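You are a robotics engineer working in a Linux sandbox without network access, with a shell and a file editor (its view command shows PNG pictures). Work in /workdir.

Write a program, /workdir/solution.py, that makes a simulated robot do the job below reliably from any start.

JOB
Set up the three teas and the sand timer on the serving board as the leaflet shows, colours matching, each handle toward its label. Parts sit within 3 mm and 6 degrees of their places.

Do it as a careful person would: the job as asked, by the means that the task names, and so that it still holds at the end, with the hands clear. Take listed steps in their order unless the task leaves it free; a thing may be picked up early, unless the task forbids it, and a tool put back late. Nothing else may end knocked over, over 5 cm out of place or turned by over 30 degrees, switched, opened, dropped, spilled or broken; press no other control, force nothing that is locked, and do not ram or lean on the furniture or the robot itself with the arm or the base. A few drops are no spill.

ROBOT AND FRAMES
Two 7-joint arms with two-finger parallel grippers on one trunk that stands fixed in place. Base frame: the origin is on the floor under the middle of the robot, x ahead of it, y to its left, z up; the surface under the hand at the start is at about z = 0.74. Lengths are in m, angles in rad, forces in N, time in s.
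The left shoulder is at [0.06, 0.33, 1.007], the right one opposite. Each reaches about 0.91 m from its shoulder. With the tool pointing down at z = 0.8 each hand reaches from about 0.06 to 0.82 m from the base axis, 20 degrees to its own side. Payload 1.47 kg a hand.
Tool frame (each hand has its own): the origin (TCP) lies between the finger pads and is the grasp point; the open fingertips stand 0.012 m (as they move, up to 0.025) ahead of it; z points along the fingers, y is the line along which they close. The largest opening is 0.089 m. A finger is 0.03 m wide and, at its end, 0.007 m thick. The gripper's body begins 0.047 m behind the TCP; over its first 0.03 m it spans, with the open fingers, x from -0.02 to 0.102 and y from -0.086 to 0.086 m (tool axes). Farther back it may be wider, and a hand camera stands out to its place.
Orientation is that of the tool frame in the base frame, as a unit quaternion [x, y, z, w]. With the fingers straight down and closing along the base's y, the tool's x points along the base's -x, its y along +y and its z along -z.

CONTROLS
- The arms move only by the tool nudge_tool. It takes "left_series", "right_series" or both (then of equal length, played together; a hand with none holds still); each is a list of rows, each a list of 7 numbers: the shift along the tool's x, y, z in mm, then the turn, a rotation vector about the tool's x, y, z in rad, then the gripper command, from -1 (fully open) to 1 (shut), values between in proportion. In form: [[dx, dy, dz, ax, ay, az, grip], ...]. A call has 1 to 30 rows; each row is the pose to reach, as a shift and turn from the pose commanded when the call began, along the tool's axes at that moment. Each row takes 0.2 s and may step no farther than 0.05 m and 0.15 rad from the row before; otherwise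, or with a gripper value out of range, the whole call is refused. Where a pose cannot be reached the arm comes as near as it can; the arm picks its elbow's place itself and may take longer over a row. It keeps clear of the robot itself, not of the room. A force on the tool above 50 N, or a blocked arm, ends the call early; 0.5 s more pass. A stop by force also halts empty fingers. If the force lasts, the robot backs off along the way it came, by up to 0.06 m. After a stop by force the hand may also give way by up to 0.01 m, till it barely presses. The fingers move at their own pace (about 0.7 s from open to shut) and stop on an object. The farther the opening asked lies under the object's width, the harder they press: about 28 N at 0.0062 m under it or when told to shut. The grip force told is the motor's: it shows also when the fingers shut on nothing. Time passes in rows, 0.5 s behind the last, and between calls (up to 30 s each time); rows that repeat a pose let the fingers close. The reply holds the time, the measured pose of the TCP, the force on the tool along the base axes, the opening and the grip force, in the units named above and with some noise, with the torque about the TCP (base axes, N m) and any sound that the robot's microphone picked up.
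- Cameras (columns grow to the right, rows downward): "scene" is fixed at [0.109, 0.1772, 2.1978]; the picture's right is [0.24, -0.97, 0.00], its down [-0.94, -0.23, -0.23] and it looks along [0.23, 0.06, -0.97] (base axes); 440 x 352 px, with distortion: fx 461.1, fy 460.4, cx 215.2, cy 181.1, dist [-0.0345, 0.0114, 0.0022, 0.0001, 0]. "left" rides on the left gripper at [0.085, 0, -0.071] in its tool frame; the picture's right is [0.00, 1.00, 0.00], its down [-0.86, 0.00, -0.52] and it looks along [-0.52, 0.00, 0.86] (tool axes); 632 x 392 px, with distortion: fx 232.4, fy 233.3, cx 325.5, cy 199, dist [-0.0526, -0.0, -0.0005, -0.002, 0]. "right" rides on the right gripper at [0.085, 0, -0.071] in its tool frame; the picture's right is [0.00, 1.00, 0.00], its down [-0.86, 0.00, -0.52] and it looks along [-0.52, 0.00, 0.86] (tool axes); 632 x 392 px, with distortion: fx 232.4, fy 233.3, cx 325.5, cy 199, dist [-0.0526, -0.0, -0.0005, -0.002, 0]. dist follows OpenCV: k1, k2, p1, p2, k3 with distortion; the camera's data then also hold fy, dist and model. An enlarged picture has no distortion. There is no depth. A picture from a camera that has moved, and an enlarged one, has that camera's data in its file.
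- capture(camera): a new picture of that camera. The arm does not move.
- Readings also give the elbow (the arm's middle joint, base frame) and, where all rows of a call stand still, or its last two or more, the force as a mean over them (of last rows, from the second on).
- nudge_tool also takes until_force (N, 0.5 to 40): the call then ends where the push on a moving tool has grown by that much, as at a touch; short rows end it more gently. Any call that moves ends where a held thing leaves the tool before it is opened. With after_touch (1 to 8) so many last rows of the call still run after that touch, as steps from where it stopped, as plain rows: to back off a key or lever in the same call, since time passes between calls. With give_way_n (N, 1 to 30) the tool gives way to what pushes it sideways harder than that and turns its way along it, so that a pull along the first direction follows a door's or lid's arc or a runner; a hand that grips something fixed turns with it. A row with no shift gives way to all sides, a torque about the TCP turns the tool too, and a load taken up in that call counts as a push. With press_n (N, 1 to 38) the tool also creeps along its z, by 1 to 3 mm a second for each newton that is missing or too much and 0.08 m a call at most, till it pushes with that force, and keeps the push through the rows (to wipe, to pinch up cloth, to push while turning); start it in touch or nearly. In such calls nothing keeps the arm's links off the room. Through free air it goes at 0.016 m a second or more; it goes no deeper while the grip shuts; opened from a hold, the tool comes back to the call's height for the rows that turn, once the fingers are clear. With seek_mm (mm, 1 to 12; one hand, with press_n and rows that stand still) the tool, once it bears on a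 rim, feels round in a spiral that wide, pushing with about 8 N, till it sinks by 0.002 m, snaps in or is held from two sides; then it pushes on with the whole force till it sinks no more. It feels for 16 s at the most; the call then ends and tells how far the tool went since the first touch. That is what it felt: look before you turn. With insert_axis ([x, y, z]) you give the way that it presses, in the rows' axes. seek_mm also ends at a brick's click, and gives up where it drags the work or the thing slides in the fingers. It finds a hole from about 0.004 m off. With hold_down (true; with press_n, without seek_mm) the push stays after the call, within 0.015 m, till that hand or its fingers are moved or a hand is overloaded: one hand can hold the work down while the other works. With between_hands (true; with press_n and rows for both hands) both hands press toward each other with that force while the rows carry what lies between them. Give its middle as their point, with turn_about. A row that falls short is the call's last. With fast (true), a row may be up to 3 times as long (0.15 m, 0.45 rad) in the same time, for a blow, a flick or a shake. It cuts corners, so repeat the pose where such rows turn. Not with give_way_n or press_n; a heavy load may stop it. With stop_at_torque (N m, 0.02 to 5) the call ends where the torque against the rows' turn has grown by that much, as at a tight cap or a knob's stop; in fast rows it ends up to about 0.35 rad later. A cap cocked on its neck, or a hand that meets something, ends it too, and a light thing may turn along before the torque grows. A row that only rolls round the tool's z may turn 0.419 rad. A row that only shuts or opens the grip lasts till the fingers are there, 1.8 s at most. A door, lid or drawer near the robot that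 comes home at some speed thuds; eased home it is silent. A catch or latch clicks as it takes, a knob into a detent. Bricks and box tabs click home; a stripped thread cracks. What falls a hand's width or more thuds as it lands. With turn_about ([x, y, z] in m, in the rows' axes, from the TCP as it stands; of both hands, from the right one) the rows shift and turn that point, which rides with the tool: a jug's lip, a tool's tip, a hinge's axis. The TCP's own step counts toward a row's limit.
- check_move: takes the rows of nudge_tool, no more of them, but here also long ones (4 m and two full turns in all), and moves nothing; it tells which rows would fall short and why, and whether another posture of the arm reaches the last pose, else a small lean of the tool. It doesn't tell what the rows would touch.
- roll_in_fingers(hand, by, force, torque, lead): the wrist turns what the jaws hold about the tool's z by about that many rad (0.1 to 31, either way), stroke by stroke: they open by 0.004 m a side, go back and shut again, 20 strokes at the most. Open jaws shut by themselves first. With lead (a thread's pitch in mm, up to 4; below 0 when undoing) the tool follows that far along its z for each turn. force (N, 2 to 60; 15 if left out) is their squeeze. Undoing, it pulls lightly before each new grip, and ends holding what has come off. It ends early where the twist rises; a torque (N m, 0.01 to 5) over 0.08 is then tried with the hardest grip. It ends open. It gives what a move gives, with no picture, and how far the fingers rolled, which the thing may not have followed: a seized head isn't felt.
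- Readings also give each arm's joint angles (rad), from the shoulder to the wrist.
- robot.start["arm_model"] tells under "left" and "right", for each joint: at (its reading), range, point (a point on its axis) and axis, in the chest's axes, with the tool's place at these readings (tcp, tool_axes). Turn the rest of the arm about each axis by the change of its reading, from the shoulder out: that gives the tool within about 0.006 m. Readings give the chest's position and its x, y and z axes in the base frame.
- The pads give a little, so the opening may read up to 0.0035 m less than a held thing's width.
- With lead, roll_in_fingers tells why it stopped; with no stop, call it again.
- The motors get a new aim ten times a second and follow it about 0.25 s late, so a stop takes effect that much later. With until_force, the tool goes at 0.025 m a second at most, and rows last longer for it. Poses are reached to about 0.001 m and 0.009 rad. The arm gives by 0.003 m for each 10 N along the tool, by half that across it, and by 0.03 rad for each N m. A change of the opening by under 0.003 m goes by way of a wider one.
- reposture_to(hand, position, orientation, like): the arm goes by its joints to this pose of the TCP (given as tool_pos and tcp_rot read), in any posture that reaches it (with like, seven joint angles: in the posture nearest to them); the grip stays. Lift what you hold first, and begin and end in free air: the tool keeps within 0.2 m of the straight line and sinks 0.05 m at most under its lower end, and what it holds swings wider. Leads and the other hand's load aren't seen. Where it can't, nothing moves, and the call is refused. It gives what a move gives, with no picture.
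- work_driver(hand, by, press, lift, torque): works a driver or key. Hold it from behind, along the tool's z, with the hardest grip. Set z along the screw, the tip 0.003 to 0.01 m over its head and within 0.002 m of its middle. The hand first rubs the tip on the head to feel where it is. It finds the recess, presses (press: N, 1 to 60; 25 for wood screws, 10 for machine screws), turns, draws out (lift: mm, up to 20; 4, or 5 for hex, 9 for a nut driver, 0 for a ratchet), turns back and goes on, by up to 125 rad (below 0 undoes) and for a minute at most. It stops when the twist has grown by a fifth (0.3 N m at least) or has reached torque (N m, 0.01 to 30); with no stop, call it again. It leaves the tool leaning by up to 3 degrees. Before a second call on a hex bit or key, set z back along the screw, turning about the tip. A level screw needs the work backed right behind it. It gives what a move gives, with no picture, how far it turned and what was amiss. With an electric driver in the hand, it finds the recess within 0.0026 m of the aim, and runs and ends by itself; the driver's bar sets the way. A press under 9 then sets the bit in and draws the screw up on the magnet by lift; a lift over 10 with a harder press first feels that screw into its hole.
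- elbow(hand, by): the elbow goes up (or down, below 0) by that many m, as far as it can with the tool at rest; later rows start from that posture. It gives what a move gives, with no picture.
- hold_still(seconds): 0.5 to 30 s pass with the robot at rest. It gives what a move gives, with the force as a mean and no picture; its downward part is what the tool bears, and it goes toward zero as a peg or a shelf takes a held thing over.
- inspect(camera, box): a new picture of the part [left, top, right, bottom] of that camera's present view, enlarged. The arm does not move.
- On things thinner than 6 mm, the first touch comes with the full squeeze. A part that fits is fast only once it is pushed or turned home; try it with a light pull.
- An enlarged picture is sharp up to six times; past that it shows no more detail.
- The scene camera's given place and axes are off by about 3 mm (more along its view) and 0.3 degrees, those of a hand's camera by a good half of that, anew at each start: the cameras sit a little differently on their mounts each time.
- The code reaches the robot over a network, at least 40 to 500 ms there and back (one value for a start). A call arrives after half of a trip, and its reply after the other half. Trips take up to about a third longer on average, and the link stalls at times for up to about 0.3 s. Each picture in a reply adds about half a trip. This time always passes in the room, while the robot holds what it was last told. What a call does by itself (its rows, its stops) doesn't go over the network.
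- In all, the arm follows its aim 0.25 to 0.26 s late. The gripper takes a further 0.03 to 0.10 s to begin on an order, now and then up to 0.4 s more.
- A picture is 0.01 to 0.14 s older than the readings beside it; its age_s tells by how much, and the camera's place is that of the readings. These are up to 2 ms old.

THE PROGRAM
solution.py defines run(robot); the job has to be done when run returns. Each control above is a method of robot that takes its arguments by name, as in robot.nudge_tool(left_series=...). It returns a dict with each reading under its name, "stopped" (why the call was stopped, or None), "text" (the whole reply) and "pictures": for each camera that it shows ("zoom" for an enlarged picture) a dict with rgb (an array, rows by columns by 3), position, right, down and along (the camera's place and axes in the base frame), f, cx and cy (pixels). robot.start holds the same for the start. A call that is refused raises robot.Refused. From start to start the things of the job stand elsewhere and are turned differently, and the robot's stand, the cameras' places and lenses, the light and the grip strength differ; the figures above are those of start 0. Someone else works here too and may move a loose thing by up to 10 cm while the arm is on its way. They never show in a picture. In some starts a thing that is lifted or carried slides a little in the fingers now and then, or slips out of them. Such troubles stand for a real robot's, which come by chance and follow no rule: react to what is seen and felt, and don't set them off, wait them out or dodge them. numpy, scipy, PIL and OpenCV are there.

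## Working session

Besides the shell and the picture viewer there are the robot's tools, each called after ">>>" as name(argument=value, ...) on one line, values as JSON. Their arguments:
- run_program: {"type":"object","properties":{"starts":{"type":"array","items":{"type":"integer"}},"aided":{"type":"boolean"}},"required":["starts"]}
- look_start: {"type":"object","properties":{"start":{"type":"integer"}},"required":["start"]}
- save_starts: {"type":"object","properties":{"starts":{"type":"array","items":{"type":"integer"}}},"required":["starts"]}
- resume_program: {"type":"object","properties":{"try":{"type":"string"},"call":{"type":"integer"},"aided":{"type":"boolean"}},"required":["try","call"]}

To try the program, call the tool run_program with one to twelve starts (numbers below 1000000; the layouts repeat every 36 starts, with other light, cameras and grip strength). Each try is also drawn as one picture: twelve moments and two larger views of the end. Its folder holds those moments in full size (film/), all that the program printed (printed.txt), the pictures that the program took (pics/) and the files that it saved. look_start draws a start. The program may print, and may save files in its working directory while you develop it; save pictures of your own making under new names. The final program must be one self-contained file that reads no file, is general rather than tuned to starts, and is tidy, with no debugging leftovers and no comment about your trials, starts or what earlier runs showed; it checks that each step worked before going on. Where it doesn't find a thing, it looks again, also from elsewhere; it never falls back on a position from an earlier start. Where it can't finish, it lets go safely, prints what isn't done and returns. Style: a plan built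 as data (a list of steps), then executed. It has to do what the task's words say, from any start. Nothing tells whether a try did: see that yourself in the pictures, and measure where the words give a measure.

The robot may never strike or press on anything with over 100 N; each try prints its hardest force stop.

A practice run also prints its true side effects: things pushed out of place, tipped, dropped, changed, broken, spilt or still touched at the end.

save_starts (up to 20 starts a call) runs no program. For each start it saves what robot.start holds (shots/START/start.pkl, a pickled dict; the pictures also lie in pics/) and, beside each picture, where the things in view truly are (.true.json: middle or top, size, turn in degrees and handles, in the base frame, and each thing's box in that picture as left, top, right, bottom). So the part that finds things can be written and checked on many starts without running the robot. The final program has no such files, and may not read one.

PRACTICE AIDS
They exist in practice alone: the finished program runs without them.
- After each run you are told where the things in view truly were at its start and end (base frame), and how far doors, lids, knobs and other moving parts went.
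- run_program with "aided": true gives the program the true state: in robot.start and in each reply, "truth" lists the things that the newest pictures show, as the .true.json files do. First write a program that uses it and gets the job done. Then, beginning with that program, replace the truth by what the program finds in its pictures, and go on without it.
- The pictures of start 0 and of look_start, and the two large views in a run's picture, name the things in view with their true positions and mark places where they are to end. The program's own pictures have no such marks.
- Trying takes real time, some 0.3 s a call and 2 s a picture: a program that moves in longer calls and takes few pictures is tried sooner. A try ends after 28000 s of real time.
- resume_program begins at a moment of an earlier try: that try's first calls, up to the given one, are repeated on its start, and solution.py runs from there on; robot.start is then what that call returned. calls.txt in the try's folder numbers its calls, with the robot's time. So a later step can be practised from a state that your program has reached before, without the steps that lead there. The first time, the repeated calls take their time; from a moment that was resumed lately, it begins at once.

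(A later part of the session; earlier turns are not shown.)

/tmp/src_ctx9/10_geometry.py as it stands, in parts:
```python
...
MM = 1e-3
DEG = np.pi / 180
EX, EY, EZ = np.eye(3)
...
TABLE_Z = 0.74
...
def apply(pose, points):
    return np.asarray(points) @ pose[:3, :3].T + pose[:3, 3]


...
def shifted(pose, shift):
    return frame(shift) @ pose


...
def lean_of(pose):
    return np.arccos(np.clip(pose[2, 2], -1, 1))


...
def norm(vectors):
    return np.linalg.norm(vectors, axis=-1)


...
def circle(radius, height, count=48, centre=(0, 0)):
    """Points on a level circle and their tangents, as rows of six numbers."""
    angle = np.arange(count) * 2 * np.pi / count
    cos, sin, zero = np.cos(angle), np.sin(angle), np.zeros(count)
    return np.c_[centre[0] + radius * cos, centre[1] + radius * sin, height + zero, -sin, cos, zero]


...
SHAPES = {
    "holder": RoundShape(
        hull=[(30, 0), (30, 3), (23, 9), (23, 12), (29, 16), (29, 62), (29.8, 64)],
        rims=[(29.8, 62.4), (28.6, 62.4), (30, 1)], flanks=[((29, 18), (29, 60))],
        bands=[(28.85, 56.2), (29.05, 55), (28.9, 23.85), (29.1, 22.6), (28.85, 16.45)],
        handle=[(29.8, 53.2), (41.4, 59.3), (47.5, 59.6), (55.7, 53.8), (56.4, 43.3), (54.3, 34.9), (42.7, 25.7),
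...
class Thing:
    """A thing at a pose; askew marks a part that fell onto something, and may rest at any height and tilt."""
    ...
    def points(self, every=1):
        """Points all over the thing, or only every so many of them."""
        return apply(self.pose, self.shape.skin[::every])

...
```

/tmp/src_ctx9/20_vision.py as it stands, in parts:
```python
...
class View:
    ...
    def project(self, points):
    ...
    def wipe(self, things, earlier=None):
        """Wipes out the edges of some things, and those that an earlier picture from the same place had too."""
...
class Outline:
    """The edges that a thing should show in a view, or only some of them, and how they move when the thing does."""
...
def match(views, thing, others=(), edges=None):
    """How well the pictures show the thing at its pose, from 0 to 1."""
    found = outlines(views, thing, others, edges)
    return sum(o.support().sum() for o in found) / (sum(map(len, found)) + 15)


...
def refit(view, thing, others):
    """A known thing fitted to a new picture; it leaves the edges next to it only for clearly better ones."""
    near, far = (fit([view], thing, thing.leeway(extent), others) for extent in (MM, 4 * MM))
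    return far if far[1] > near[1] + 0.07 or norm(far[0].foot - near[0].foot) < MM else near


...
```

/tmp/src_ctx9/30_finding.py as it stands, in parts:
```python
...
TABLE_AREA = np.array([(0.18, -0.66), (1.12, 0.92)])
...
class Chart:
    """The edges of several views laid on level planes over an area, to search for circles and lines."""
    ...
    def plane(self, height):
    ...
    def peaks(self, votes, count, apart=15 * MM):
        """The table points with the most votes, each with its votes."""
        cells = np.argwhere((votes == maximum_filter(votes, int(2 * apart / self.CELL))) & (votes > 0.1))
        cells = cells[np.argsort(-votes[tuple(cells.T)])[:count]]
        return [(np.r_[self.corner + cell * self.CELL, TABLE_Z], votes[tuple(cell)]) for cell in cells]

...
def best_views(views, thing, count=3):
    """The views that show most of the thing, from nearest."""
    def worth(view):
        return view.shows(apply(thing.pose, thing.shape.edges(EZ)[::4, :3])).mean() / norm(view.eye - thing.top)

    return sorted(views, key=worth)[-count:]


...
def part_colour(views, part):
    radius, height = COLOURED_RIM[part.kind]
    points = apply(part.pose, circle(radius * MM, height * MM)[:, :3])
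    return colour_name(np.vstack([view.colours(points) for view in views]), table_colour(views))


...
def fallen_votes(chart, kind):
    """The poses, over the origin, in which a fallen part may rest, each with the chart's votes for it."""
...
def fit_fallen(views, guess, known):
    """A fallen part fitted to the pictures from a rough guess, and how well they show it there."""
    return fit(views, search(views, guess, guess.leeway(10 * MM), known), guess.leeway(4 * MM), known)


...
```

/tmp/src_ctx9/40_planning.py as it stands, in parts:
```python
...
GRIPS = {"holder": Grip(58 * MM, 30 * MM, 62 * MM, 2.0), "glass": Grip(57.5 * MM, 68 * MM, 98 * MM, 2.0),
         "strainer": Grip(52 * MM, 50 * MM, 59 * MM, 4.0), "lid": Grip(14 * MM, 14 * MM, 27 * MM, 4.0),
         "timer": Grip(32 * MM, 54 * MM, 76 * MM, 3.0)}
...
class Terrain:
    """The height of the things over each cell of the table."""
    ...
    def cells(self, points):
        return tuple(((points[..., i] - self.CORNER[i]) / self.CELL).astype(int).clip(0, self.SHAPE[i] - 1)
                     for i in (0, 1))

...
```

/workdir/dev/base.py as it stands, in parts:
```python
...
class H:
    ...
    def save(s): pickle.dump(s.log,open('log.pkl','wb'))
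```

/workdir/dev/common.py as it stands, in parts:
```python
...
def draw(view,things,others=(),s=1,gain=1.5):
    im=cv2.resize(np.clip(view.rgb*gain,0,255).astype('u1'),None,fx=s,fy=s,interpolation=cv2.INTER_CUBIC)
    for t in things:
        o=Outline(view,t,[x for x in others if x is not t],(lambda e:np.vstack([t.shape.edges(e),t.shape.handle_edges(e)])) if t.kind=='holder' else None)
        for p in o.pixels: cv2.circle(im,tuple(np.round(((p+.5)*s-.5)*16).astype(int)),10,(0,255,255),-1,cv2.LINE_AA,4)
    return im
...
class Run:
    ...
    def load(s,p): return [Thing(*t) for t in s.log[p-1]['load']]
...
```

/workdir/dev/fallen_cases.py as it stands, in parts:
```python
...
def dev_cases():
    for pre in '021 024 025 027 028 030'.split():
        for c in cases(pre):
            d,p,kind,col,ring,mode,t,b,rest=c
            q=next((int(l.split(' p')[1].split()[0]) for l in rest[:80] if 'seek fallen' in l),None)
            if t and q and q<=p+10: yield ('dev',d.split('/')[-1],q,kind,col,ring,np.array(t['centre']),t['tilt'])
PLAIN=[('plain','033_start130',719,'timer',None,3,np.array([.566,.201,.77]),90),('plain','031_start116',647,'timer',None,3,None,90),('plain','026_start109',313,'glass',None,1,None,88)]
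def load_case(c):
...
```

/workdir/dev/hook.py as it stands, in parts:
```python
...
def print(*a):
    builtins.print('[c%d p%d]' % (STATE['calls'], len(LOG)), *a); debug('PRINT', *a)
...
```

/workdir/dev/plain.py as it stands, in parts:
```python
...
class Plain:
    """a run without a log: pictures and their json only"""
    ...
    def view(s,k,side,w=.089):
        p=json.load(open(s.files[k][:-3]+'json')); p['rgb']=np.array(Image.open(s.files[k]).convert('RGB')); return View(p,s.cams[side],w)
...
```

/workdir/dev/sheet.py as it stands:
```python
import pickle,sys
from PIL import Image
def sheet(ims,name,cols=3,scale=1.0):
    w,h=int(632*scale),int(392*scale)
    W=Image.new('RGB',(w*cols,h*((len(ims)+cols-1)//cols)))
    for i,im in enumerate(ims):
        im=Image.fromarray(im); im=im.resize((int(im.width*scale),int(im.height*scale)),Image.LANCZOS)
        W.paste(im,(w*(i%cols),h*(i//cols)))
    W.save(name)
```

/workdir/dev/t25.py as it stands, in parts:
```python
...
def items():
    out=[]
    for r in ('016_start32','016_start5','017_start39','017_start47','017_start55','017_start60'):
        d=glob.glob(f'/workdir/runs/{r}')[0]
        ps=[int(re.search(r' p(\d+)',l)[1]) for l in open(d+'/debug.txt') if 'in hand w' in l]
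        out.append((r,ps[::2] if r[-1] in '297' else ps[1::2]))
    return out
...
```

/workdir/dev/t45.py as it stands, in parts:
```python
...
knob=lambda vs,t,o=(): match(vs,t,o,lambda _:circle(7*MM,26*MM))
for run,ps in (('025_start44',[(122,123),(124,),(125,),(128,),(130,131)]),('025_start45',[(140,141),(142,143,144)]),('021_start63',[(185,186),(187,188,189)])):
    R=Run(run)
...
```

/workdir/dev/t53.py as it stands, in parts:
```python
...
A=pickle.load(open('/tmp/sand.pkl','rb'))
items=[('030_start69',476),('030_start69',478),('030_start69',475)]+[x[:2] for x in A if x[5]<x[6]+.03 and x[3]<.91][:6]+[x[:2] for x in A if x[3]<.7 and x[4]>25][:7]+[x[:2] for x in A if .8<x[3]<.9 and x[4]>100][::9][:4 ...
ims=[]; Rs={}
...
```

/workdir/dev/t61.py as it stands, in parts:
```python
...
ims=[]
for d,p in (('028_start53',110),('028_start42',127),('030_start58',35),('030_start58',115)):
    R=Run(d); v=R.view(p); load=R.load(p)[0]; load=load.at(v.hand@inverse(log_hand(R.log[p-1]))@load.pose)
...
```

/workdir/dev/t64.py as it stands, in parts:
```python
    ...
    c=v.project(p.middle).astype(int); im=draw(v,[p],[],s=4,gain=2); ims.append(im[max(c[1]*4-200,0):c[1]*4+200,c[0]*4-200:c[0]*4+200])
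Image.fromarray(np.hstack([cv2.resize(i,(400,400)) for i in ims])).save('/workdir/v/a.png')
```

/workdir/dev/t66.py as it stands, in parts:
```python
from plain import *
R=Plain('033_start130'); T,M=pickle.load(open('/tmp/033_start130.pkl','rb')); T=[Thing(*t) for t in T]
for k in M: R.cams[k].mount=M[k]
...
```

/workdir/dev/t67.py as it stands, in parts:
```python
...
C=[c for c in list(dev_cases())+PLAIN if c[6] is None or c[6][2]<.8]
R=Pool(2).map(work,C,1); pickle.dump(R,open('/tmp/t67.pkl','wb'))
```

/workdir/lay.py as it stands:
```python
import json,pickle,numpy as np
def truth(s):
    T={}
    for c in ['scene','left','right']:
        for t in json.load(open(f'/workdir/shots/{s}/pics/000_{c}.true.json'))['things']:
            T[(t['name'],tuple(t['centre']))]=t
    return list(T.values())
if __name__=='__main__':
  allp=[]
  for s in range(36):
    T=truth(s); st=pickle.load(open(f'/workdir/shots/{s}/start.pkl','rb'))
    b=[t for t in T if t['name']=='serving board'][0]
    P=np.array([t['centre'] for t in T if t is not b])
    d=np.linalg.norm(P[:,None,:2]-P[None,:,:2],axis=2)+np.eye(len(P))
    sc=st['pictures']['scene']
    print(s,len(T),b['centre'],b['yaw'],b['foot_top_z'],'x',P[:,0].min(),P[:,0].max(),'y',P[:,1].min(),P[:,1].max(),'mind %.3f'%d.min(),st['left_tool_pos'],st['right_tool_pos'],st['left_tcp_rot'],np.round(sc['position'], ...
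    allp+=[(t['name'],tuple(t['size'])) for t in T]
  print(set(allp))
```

```bash
cd /workdir/dev; cat > t68.py <<'E'
from plain import *
R=Plain('033_start130'); T,M=pickle.load(open('/tmp/033_start130.pkl','rb')); T=[Thing(*t) for t in T]
for k in M: R.cams[k].mount=M[k]
timer=[t for t in T if t.kind=='timer'][0]
v=R.view(590,'left',.048); timer,sc=refit(v,timer,[])
ims=[]
def crop(v,c,s=3,h=70): 
    im=cv2.resize(np.clip(v.rgb*2.2,0,255).astype('u1'),None,fx=s,fy=s,interpolation=cv2.INTER_CUBIC); return im,lambda im:im[max(0,(c[1]-h))*s:(max(0,c[1]-h)+2*h+30)*s,(c[0]-h)*s:(c[0]+h)*s]
c=v.project(apply(timer.pose,EZ*.02)).astype(int); im,cut=crop(v,c); ims.append(cut(im).copy())
for z in range(6,40,4):
    for p in v.project(apply(timer.pose,circle(.0095,z*MM,24)[:,:3])): cv2.circle(im,tuple(np.round(((p+.5)*3-.5)*16).astype(int)),14,(0,255,255),-1,cv2.LINE_AA,4)
v=R.view(601,'left',.032); im,cut=crop(v,np.array([308,165])); ims.append(cut(im))
R2=Run('030_start58'); v=R2.view(123); l=R2.load(123)[0]; im,cut=crop(v,v.project(apply(l.pose,EZ*.02)).astype(int)); ims.append(cut(im))
Image.fromarray(np.hstack(ims)).save('/workdir/v/a.png')
E
python t68.py
```

```text
(no output)
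```

View /workdir/v/a.png

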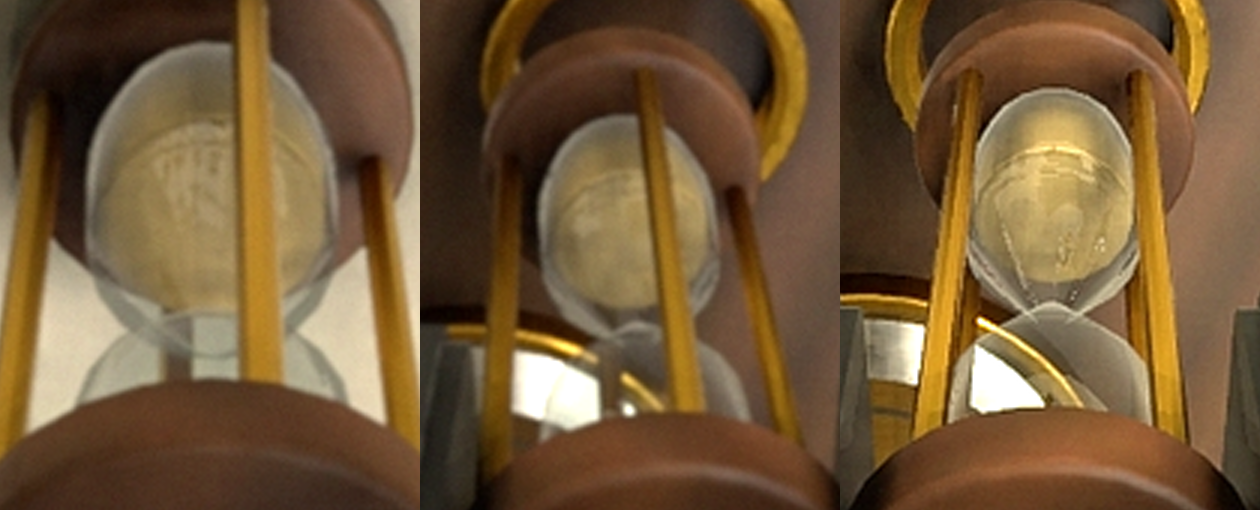

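```bash
cd /workdir/dev; cat > t69.py <<'E'
from common import *
R=pickle.load(open('/tmp/t67.pkl','rb'))
F={'w':lambda o:(o['w']-.04*o['askew'],'pose'),'n0-b0':lambda o:(o['n0']-o['b0']-.04*o['askew'],'pose'),'n-b':lambda o:(o['n']-o['b']-.04*o['askew'],'pose2'),'mix':lambda o:((o['w2']+o['n']-o['b'])/2-.04*o['askew'],'pose2')}
print(list(F))
for c,out in sorted(R,key=lambda r:r[0][3]):
    how,d,q,kind,col,ring,centre,tilt=c
    cen=lambda P:apply(P,[0,0,SHAPES[kind].height/2])
    if centre is None: centre=cen(max(out,key=lambda o:o['n']-o['b'])['pose2'])
    row=''
    for name,f in F.items():
        S=[(f(o)[0],norm(cen(o[f(o)[1]])-centre)/MM,i) for i,o in enumerate(out) if o['col']]
        lim=22 if kind!='holder' else 25
        t=max([s for s in S if s[1]<lim],default=(0,99,-1)); fa=max([s for s in S if s[1]>=lim],default=(0,0))
        row+=' | %.2f %.2f %s%2.0f #%d'%(t[0],fa[0],'!' if t[0]<fa[0]+.05 else ' ',t[1],t[2])
    print(d.replace('_start','_'),q,kind,tilt,row)
E
python t69.py
```

```text
['w', 'n0-b0', 'n-b', 'mix']
021_63 69 glass 88  | 0.72 0.22   0 #1 | 0.72 0.22   0 #1 | 0.72 0.22   0 #7 | 0.72 0.22   0 #7
021_63 81 glass 88  | 0.79 0.24   1 #6 | 0.77 0.24   1 #6 | 0.77 0.24   1 #0 | 0.78 0.24   1 #0
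021_78 69 glass 88  | 0.52 0.23   2 #1 | 0.61 0.23   2 #1 | 0.62 0.24   2 #1 | 0.57 0.24   2 #1
024_42 53 glass 88  | 0.68 0.25   4 #3 | 0.67 0.25   4 #3 | 0.67 0.25   4 #0 | 0.68 0.25   4 #0
025_45 67 glass 88  | 0.76 0.39   1 #6 | 0.76 0.39   1 #6 | 0.76 0.39   1 #2 | 0.76 0.39   1 #2
025_45 84 glass 88  | 0.74 0.22   1 #3 | 0.75 0.23   1 #3 | 0.75 0.23   1 #9 | 0.75 0.23   1 #9
025_45 101 glass 88  | 0.69 0.26   0 #3 | 0.64 0.26   0 #3 | 0.64 0.26   0 #3 | 0.66 0.26   0 #3
025_46 55 glass 88  | 0.72 0.23   0 #7 | 0.72 0.23   0 #7 | 0.72 0.23   0 #5 | 0.72 0.23   0 #5
028_42 65 glass 88  | 0.63 0.25   3 #9 | 0.70 0.24   3 #5 | 0.70 0.24   3 #3 | 0.67 0.24   3 #3
030_66 64 glass 88  | 0.68 0.30   1 #4 | 0.62 0.31   1 #5 | 0.62 0.32   1 #5 | 0.65 0.31   1 #5
030_69 68 glass 88  | 0.52 0.23   1 #0 | 0.58 0.22   1 #0 | 0.58 0.26   1 #0 | 0.55 0.26   1 #0
030_71 61 glass 88  | 0.42 0.25   3 #11 | 0.49 0.24   1 #4 | 0.49 0.24   1 #4 | 0.45 0.24   1 #4
026_109 313 glass 88  | 0.45 0.25   2 #5 | 0.50 0.40   2 #5 | 0.52 0.43   0 #6 | 0.48 0.36   2 #5
021_62 36 holder 0  | 0.35 0.08  16 #0 | 0.61 0.13  16 #0 | 0.64 0.13  15 #0 | 0.49 0.10  15 #0
021_63 48 holder 16  | 0.45 0.04  16 #0 | 0.70 -0.03  16 #0 | 0.70 -0.04  16 #0 | 0.57 -0.00  16 #0
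021_64 43 holder 0  | 0.38 0.04  15 #0 | 0.56 -0.02  15 #0 | 0.56 -0.02  15 #0 | 0.47 0.00  15 #0
021_65 59 holder 3  | 0.44 0.00  15 #0 | 0.65 0.00  15 #0 | 0.66 0.00  15 #0 | 0.54 0.00  15 #0
021_72 29 holder 0  | 0.43 0.06  16 #0 | 0.60 -0.01  16 #0 | 0.61 -0.00  16 #0 | 0.52 0.02  16 #0
021_73 29 holder 2  | 0.53 0.02  16 #0 | 0.62 -0.03  16 #0 | 0.63 -0.04  16 #0 | 0.58 -0.02  16 #0
021_78 43 holder 3  | 0.40 0.05  14 #0 | 0.58 -0.00  14 #0 | 0.57 -0.00  14 #0 | 0.49 0.02  14 #0
021_89 54 holder 0  | 0.41 0.01  16 #0 | 0.38 -0.02  16 #0 | 0.42 -0.02  17 #0 | 0.40 -0.01  17 #0
021_63 194 lid 150  | 0.36 0.00   2 #0 | 0.43 0.00   2 #1 | 0.44 0.00   2 #11 | 0.40 0.00   2 #11
025_44 131 lid 141  | 0.68 0.00   1 #7 | 0.96 0.00   1 #4 | 0.96 0.00   1 #4 | 0.82 0.00   1 #5
025_45 149 lid 141  | 0.39 0.00   1 #19 | 0.65 0.00   1 #13 | 0.65 0.00   1 #10 | 0.52 0.00   1 #19
030_66 113 lid 141  | 0.59 0.00   1 #1 | 0.67 0.00   1 #1 | 0.67 0.00   0 #5 | 0.63 0.00   0 #1
030_69 289 lid 0  | 0.00 0.27 !99 #-1 | 0.00 0.33 !99 #-1 | 0.00 0.33 !99 #-1 | 0.00 0.30 !99 #-1
030_71 116 lid 141  | 0.74 0.03   1 #7 | 0.74 0.04   1 #4 | 0.74 0.01   1 #4 | 0.74 0.02   1 #4
021_73 221 strainer 79  | 0.55 0.21   1 #3 | 0.45 0.04   1 #3 | 0.45 0.05   1 #9 | 0.49 0.11   1 #3
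021_89 148 strainer 78  | 0.71 0.00   1 #0 | 0.71 0.00   1 #0 | 0.71 0.00   1 #3 | 0.71 0.00   1 #3
025_40 72 strainer 78  | 0.55 0.23   0 #5 | 0.56 0.23   0 #5 | 0.56 0.23   0 #1 | 0.55 0.23   0 #1
025_46 108 strainer 78  | 0.51 0.20   1 #2 | 0.70 0.25   1 #2 | 0.71 0.26   1 #4 | 0.61 0.23   1 #2
030_69 108 strainer 78  | 0.00 0.00 !99 #-1 | 0.00 0.00 !99 #-1 | 0.00 0.00 !99 #-1 | 0.00 0.00 !99 #-1
021_62 337 timer 93  | 0.54 0.18   1 #1 | 0.83 0.07   1 #1 | 0.83 0.07   2 #1 | 0.68 0.12   2 #1
021_63 271 timer 90  | 0.49 0.26   7 #5 | 0.44 0.20   2 #6 | 0.42 0.19   5 #1 | 0.45 0.20   3 #6
021_64 201 timer 90  | 0.66 0.28   1 #1 | 0.69 0.29   1 #1 | 0.69 0.29   1 #1 | 0.67 0.28   1 #1
021_65 274 timer 90  | 0.45 0.15   7 #0 | 0.39 0.23   3 #5 | 0.39 0.20   3 #6 | 0.42 0.17   3 #6
021_72 264 timer 0  | 0.38 0.30   1 #0 | 0.51 0.18   1 #0 | 0.55 0.19   1 #0 | 0.46 0.23   1 #0
021_78 251 timer 90  | 0.46 0.41   1 #9 | 0.46 0.48 ! 1 #14 | 0.46 0.48 ! 1 #3 | 0.46 0.44 ! 1 #3
025_40 131 timer 90  | 0.66 0.26   0 #9 | 0.66 0.28   0 #9 | 0.66 0.27   0 #6 | 0.66 0.27   0 #6
025_40 144 timer 90  | 0.68 0.28   1 #4 | 0.67 0.28   1 #4 | 0.67 0.28   1 #4 | 0.67 0.28   1 #4
025_41 139 timer 90  | 0.62 0.24   1 #4 | 0.63 0.12   1 #4 | 0.63 0.13   1 #0 | 0.63 0.18   1 #0
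025_44 196 timer 86  | 0.36 0.23   2 #6 | 0.31 0.12   2 #2 | 0.31 0.12   2 #2 | 0.33 0.17   2 #8
025_45 274 timer 90  | 0.67 0.48   0 #1 | 0.75 0.48   0 #3 | 0.75 0.50   0 #3 | 0.71 0.50   0 #3
025_48 151 timer 90  | 0.64 0.27   0 #2 | 0.66 0.12   0 #2 | 0.66 0.12   0 #2 | 0.65 0.18   0 #2
028_42 140 timer 90  | 0.70 0.16   1 #7 | 0.68 0.16   1 #7 | 0.68 0.16   1 #8 | 0.69 0.16   1 #8
030_42 120 timer 90  | 0.61 0.19   1 #6 | 0.64 0.17   1 #6 | 0.64 0.17   1 #9 | 0.63 0.18   1 #9
030_42 132 timer 90  | 0.63 0.18   1 #6 | 0.67 0.14   1 #6 | 0.67 0.14   1 #6 | 0.65 0.16   1 #6
033_130 719 timer 90  | 0.25 0.26 ! 1 #25 | 0.45 0.11   1 #25 | 0.45 0.12   1 #11 | 0.35 0.19   1 #11
031_116 647 timer 90  | 0.38 0.29   1 #28 | 0.55 0.18   1 #28 | 0.54 0.18   0 #28 | 0.46 0.22   0 #28
```

```bash
cd /workdir/dev; export OMP_NUM_THREADS=1; cat > t70.py <<'E'
from fallen_cases import *
from multiprocessing import Pool
def work(c):
    how,d,q,kind,col,ring,centre,tilt=c
    first,now,known=load_case(c); t0=time.time()
    for v in now: v.wipe([x for x in known if x.kind in GRIPS])
    chart=Chart(now,TABLE_AREA); old=Chart(first,TABLE_AREA); plane=chart.plane
    chart.plane=functools.cache(lambda h: plane(h)-old.plane(h))
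    terrain,guesses=Terrain(known),[]
    for pose,votes in fallen_votes(chart,kind):
        for point,count in chart.peaks(votes,3):
            guess=Thing(kind,shifted(pose,point),col); points=guess.points(20); guess.askew=terrain.heights[terrain.cells(points)].any()
            if guess.askew or points[:,2].min()<TABLE_Z+MM: guesses.append((count,guess))
    tried,out=[],[]
    for count,guess in sorted(guesses,key=lambda p:-p[0]):
        if len(tried)==24 or sum(norm(guess.middle-o.middle)<.04 for o in tried)>=8: continue
        tried.append(guess); N=best_views(now,guess); B=[first[now.index(v)] for v in N]
        part,n=fit_fallen(N,guess,known)
        out.append(dict(count=count,askew=part.askew,pose=part.pose,n=n,b=match(B,part,known),col=col is None or part_colour(N,part)==col))
    return c,out
C=[c for c in list(dev_cases())+PLAIN if c[6] is None or c[6][2]<.8]
R=Pool(2).map(work,C,1); pickle.dump(R,open('/tmp/t70.pkl','wb'))
E
time python t70.py
cat > t71.py <<'E'
from common import *
R=pickle.load(open('/tmp/t70.pkl','rb')); O={c[1:3]:o for c,o in pickle.load(open('/tmp/t67.pkl','rb'))}
for c,out in sorted(R,key=lambda r:r[0][3]):
    how,d,q,kind,col,ring,centre,tilt=c; old=O[d,q]
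    cen=lambda P:apply(P,[0,0,SHAPES[kind].height/2])
    if centre is None: centre=cen(max(old,key=lambda o:o['n']-o['b'])['pose2'])
    row=''
    for L,f in ((old,lambda o:o['n0']-o['b0']),(out,lambda o:o['n']-o['b'])):
        S=[(f(o)-.04*o['askew'],norm(cen(o['pose'])-centre)/MM,i) for i,o in enumerate(L) if o['col']]
        lim=10 if kind!='holder' else 25
        t=max([s for s in S if s[1]<lim],default=(0,99,-1)); fa=max([s for s in S if s[1]>=lim],default=(0,0)); first=min([s[2] for s in S if s[1]<lim and s[0]>t[0]-.04],default=-1)
        row+=' | %.2f %s%2.0fmm #%-2d false %.2f %3.0fmm'%(t[0],'!' if t[0]<fa[0]+.05 else ' ',t[1],first,fa[0],fa[1])
    print(d.replace('_start','_'),q,kind[:5],row)
E
python t71.py > /tmp/t71.txt
```

```text
real	8m58.934s
user	16m48.498s
sys	0m49.197s
```

```bash
cat /tmp/t71.txt
```

```text
021_63 69 glass  | 0.72   0mm #1  false 0.22  45mm | 0.72   0mm #1  false 0.20  55mm
021_63 81 glass  | 0.77   1mm #0  false 0.24  54mm | 0.77   1mm #0  false 0.17  51mm
021_78 69 glass  | 0.61   2mm #1  false 0.28  15mm | 0.62   2mm #0  false 0.23  77mm
024_42 53 glass  | 0.67   4mm #0  false 0.25  77mm | 0.67   4mm #0  false 0.22  53mm
025_45 67 glass  | 0.76   1mm #2  false 0.39 812mm | 0.76   1mm #2  false 0.21  54mm
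025_45 84 glass  | 0.75   1mm #1  false 0.23  54mm | 0.75   1mm #1  false 0.23  54mm
025_45 101 glass  | 0.64   0mm #1  false 0.26  55mm | 0.64   0mm #2  false 0.30  14mm
025_46 55 glass  | 0.72   0mm #1  false 0.23  56mm | 0.72   0mm #1  false 0.23  54mm
028_42 65 glass  | 0.70   3mm #1  false 0.37  18mm | 0.70   3mm #0  false 0.29  17mm
030_66 64 glass  | 0.62   1mm #1  false 0.39  11mm | 0.62   1mm #2  false 0.32  34mm
030_69 68 glass  | 0.58   1mm #0  false 0.22  56mm | 0.54   1mm #0  false 0.32  11mm
030_71 61 glass  | 0.49   1mm #0  false 0.24  55mm | 0.47   9mm #0  false 0.33  12mm
026_109 313 glass  | 0.50   2mm #5  false 0.40  30mm | 0.48   1mm #5  false 0.41  29mm
021_62 36 holde  | 0.61  16mm #0  false 0.13  48mm | 0.64  16mm #0  false 0.12  49mm
021_63 48 holde  | 0.70  16mm #0  false -0.03 572mm | 0.70  16mm #0  false -0.03 212mm
021_64 43 holde  | 0.56  15mm #0  false -0.02 234mm | 0.55  16mm #0  false 0.10  44mm
021_65 59 holde  | 0.65  15mm #0  false 0.00   0mm | 0.66  16mm #0  false -0.06 231mm
021_72 29 holde  | 0.60  16mm #0  false -0.01 288mm | 0.60  16mm #0  false 0.06  83mm
021_73 29 holde  | 0.62  16mm #0  false -0.03 217mm | 0.62  16mm #0  false 0.09  41mm
021_78 43 holde  | 0.58  14mm #0  false -0.00 364mm | 0.58  14mm #0  false 0.16  45mm
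021_89 54 holde  | 0.38  16mm #0  false -0.02 143mm | 0.44  17mm #0  false 0.14  52mm
021_63 194 lid  | 0.43   2mm #0  false 0.00   0mm | 0.18 ! 9mm #14 false 0.27  11mm
025_44 131 lid  | 0.96   1mm #0  false 0.00   0mm | 0.96   2mm #0  false 0.00   0mm
025_45 149 lid  | 0.65   1mm #11 false 0.38  16mm | 0.66   2mm #0  false 0.37  10mm
030_66 113 lid  | 0.67   1mm #1  false 0.35  16mm | 0.67   0mm #0  false 0.15 259mm
030_69 289 lid  | 0.00 !99mm #-1 false 0.33 1144mm | 0.00 !99mm #-1 false 0.35 1145mm
030_71 116 lid  | 0.74   1mm #3  false 0.04 792mm | 0.74   1mm #2  false 0.13 375mm
021_73 221 strai  | 0.45   1mm #3  false 0.04  56mm | 0.45   1mm #3  false 0.00   0mm
021_89 148 strai  | 0.71   1mm #0  false 0.00   0mm | 0.71   1mm #0  false 0.00   0mm
025_40 72 strai  | 0.56   0mm #0  false 0.28  16mm | 0.56   0mm #0  false 0.28  16mm
025_46 108 strai  | 0.70   1mm #0  false 0.52  17mm | 0.71   1mm #0  false 0.26  56mm
030_69 108 strai  | 0.00 !99mm #-1 false 0.00   0mm | 0.00 !99mm #-1 false 0.00   0mm
021_62 337 timer  | 0.83   1mm #0  false 0.07 260mm | 0.83   3mm #0  false 0.27 255mm
021_63 271 timer  | 0.44   2mm #0  false 0.20  53mm | 0.42   1mm #1  false 0.27 142mm
021_64 201 timer  | 0.69   1mm #0  false 0.29 177mm | 0.71   1mm #0  false 0.20 325mm
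021_65 274 timer  | 0.39   3mm #0  false 0.23  42mm | 0.39   2mm #16 false 0.24  54mm
021_72 264 timer  | 0.51   1mm #0  false 0.18 318mm | 0.55   1mm #0  false 0.36 196mm
021_78 251 timer  | 0.46 ! 1mm #3  false 0.48 441mm | 0.00 !99mm #-1 false 0.53 107mm
025_40 131 timer  | 0.66   0mm #0  false 0.28 169mm | 0.66   0mm #0  false 0.26 122mm
025_40 144 timer  | 0.67   1mm #0  false 0.28  25mm | 0.67   1mm #0  false 0.25 192mm
025_41 139 timer  | 0.63   1mm #0  false 0.12 234mm | 0.63   1mm #0  false 0.29 301mm
025_44 196 timer  | 0.31   2mm #0  false 0.12 292mm | 0.00 !99mm #-1 false 0.33  44mm
025_45 274 timer  | 0.75   0mm #0  false 0.48 719mm | 0.75   0mm #0  false 0.47 213mm
025_48 151 timer  | 0.66   0mm #0  false 0.12 428mm | 0.66   0mm #0  false 0.21 236mm
028_42 140 timer  | 0.68   1mm #0  false 0.29  16mm | 0.68   1mm #0  false 0.26 378mm
030_42 120 timer  | 0.64   1mm #0  false 0.17  44mm | 0.64   1mm #0  false 0.25 271mm
030_42 132 timer  | 0.67   1mm #0  false 0.14  58mm | 0.67   1mm #0  false 0.26 272mm
033_130 719 timer  | 0.45   1mm #10 false 0.16  16mm | 0.46   1mm #0  false 0.23  45mm
031_116 647 timer  | 0.55   1mm #10 false 0.18  27mm | 0.54   1mm #0  false 0.19 293mm
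```

```bash
cd /workdir/dev; cat > t72.py <<'E'
from fallen_cases import *
O={c[1:3]:(c,o) for c,o in pickle.load(open('/tmp/t67.pkl','rb'))}; ims=[]
for key in (('021_start78',251),('025_start45',274),('025_start45',67),('030_start69',289)):
    c,out=O[key]; kind=c[3]; first,now,known=load_case(c)
    o=max([o for o in out if o['col'] and norm(apply(o['pose'],[0,0,SHAPES[kind].height/2])-c[6])>.1],key=lambda o:o['n0']-o['b0']); p=Thing(kind,o['pose'])
    vs=best_views(now,p); print(key,p.middle,lean_of(p.pose)/DEG,o['n0'],o['b0'],[len(Outline(v,p,known)) for v in vs])
    v=vs[-1]; x,y=v.project(p.middle).astype(int); col=[]
    for w in (v,first[now.index(v)]):
        im=np.pad(draw(w,[p],[],s=2),((150,150),(150,150),(0,0))); col.append(im[2*y+30:2*y+270,2*x:2*x+300])
    ims.append(np.vstack(col))
Image.fromarray(np.hstack(ims)).save('/workdir/v/a.png')
E
python t72.py
```

```text
('021_start78', 251) [ 0.5414 -0.1505  0.7659] 88.79110448656488 0.4601100950238324 -0.06387973829324345 [131, 157, 154]
('025_start45', 274) [1.0163 0.6159 0.756 ] 89.99999999999999 0.47813708515921677 0.0 [0, 0, 41]
('025_start45', 67) [1.027  0.5972 0.7669] 87.6 0.3897200537816101 0.0 [0, 0, 11]
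('030_start69', 289) [0.9583 0.4903 0.7545] 140.99999999999997 0.29308445917933384 -0.038004448767096105 [0, 63, 110]Traceback (most recent call last):
  File "/workdir/dev/t72.py", line 11, in <module>
    Image.fromarray(np.hstack(ims)).save('/workdir/v/a.png')
                    ~~~~~~~~~^^^^^
    return _nx.concatenate(arrs, 1, dtype=dtype, casting=casting)
           ~~~~~~~~~~~~~~~^^^^^^^^^^^^^^^^^^^^^^^^^^^^^^^^^^^^^^^
ValueError: all the input array dimensions except for the concatenation axis must match exactly, but along dimension 0, the array at index 0 has size 480 and the array at index 2 has size 0
```

View /workdir/v/a.png

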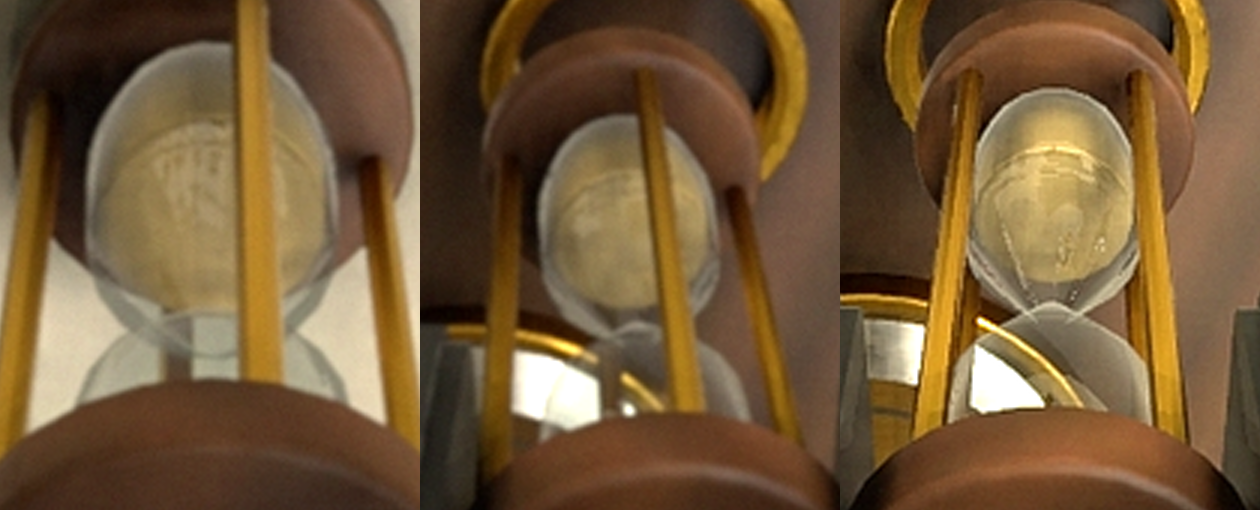

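```bash
cd /workdir && md5sum solution.py dev/final_032.txt && wc -l solution.py src/*.py && ls runs 2>/dev/null | tail -5; ls
```

```text
cb21033bbecb6cf2a3b5525e19c9b980  solution.py
cb21033bbecb6cf2a3b5525e19c9b980  dev/final_032.txt
  1894 solution.py
   329 src/10_geometry.py
   317 src/20_vision.py
   280 src/30_finding.py
   316 src/40_planning.py
   137 src/50_arm.py
   540 src/60_job.py
  3813 total
033_start129
033_start130
033_start131
033_start132
033_start133
build.sh
dev
lay.py
pics
plot.py
reach.py
runs
shots
solution.py
src
start0
v
```

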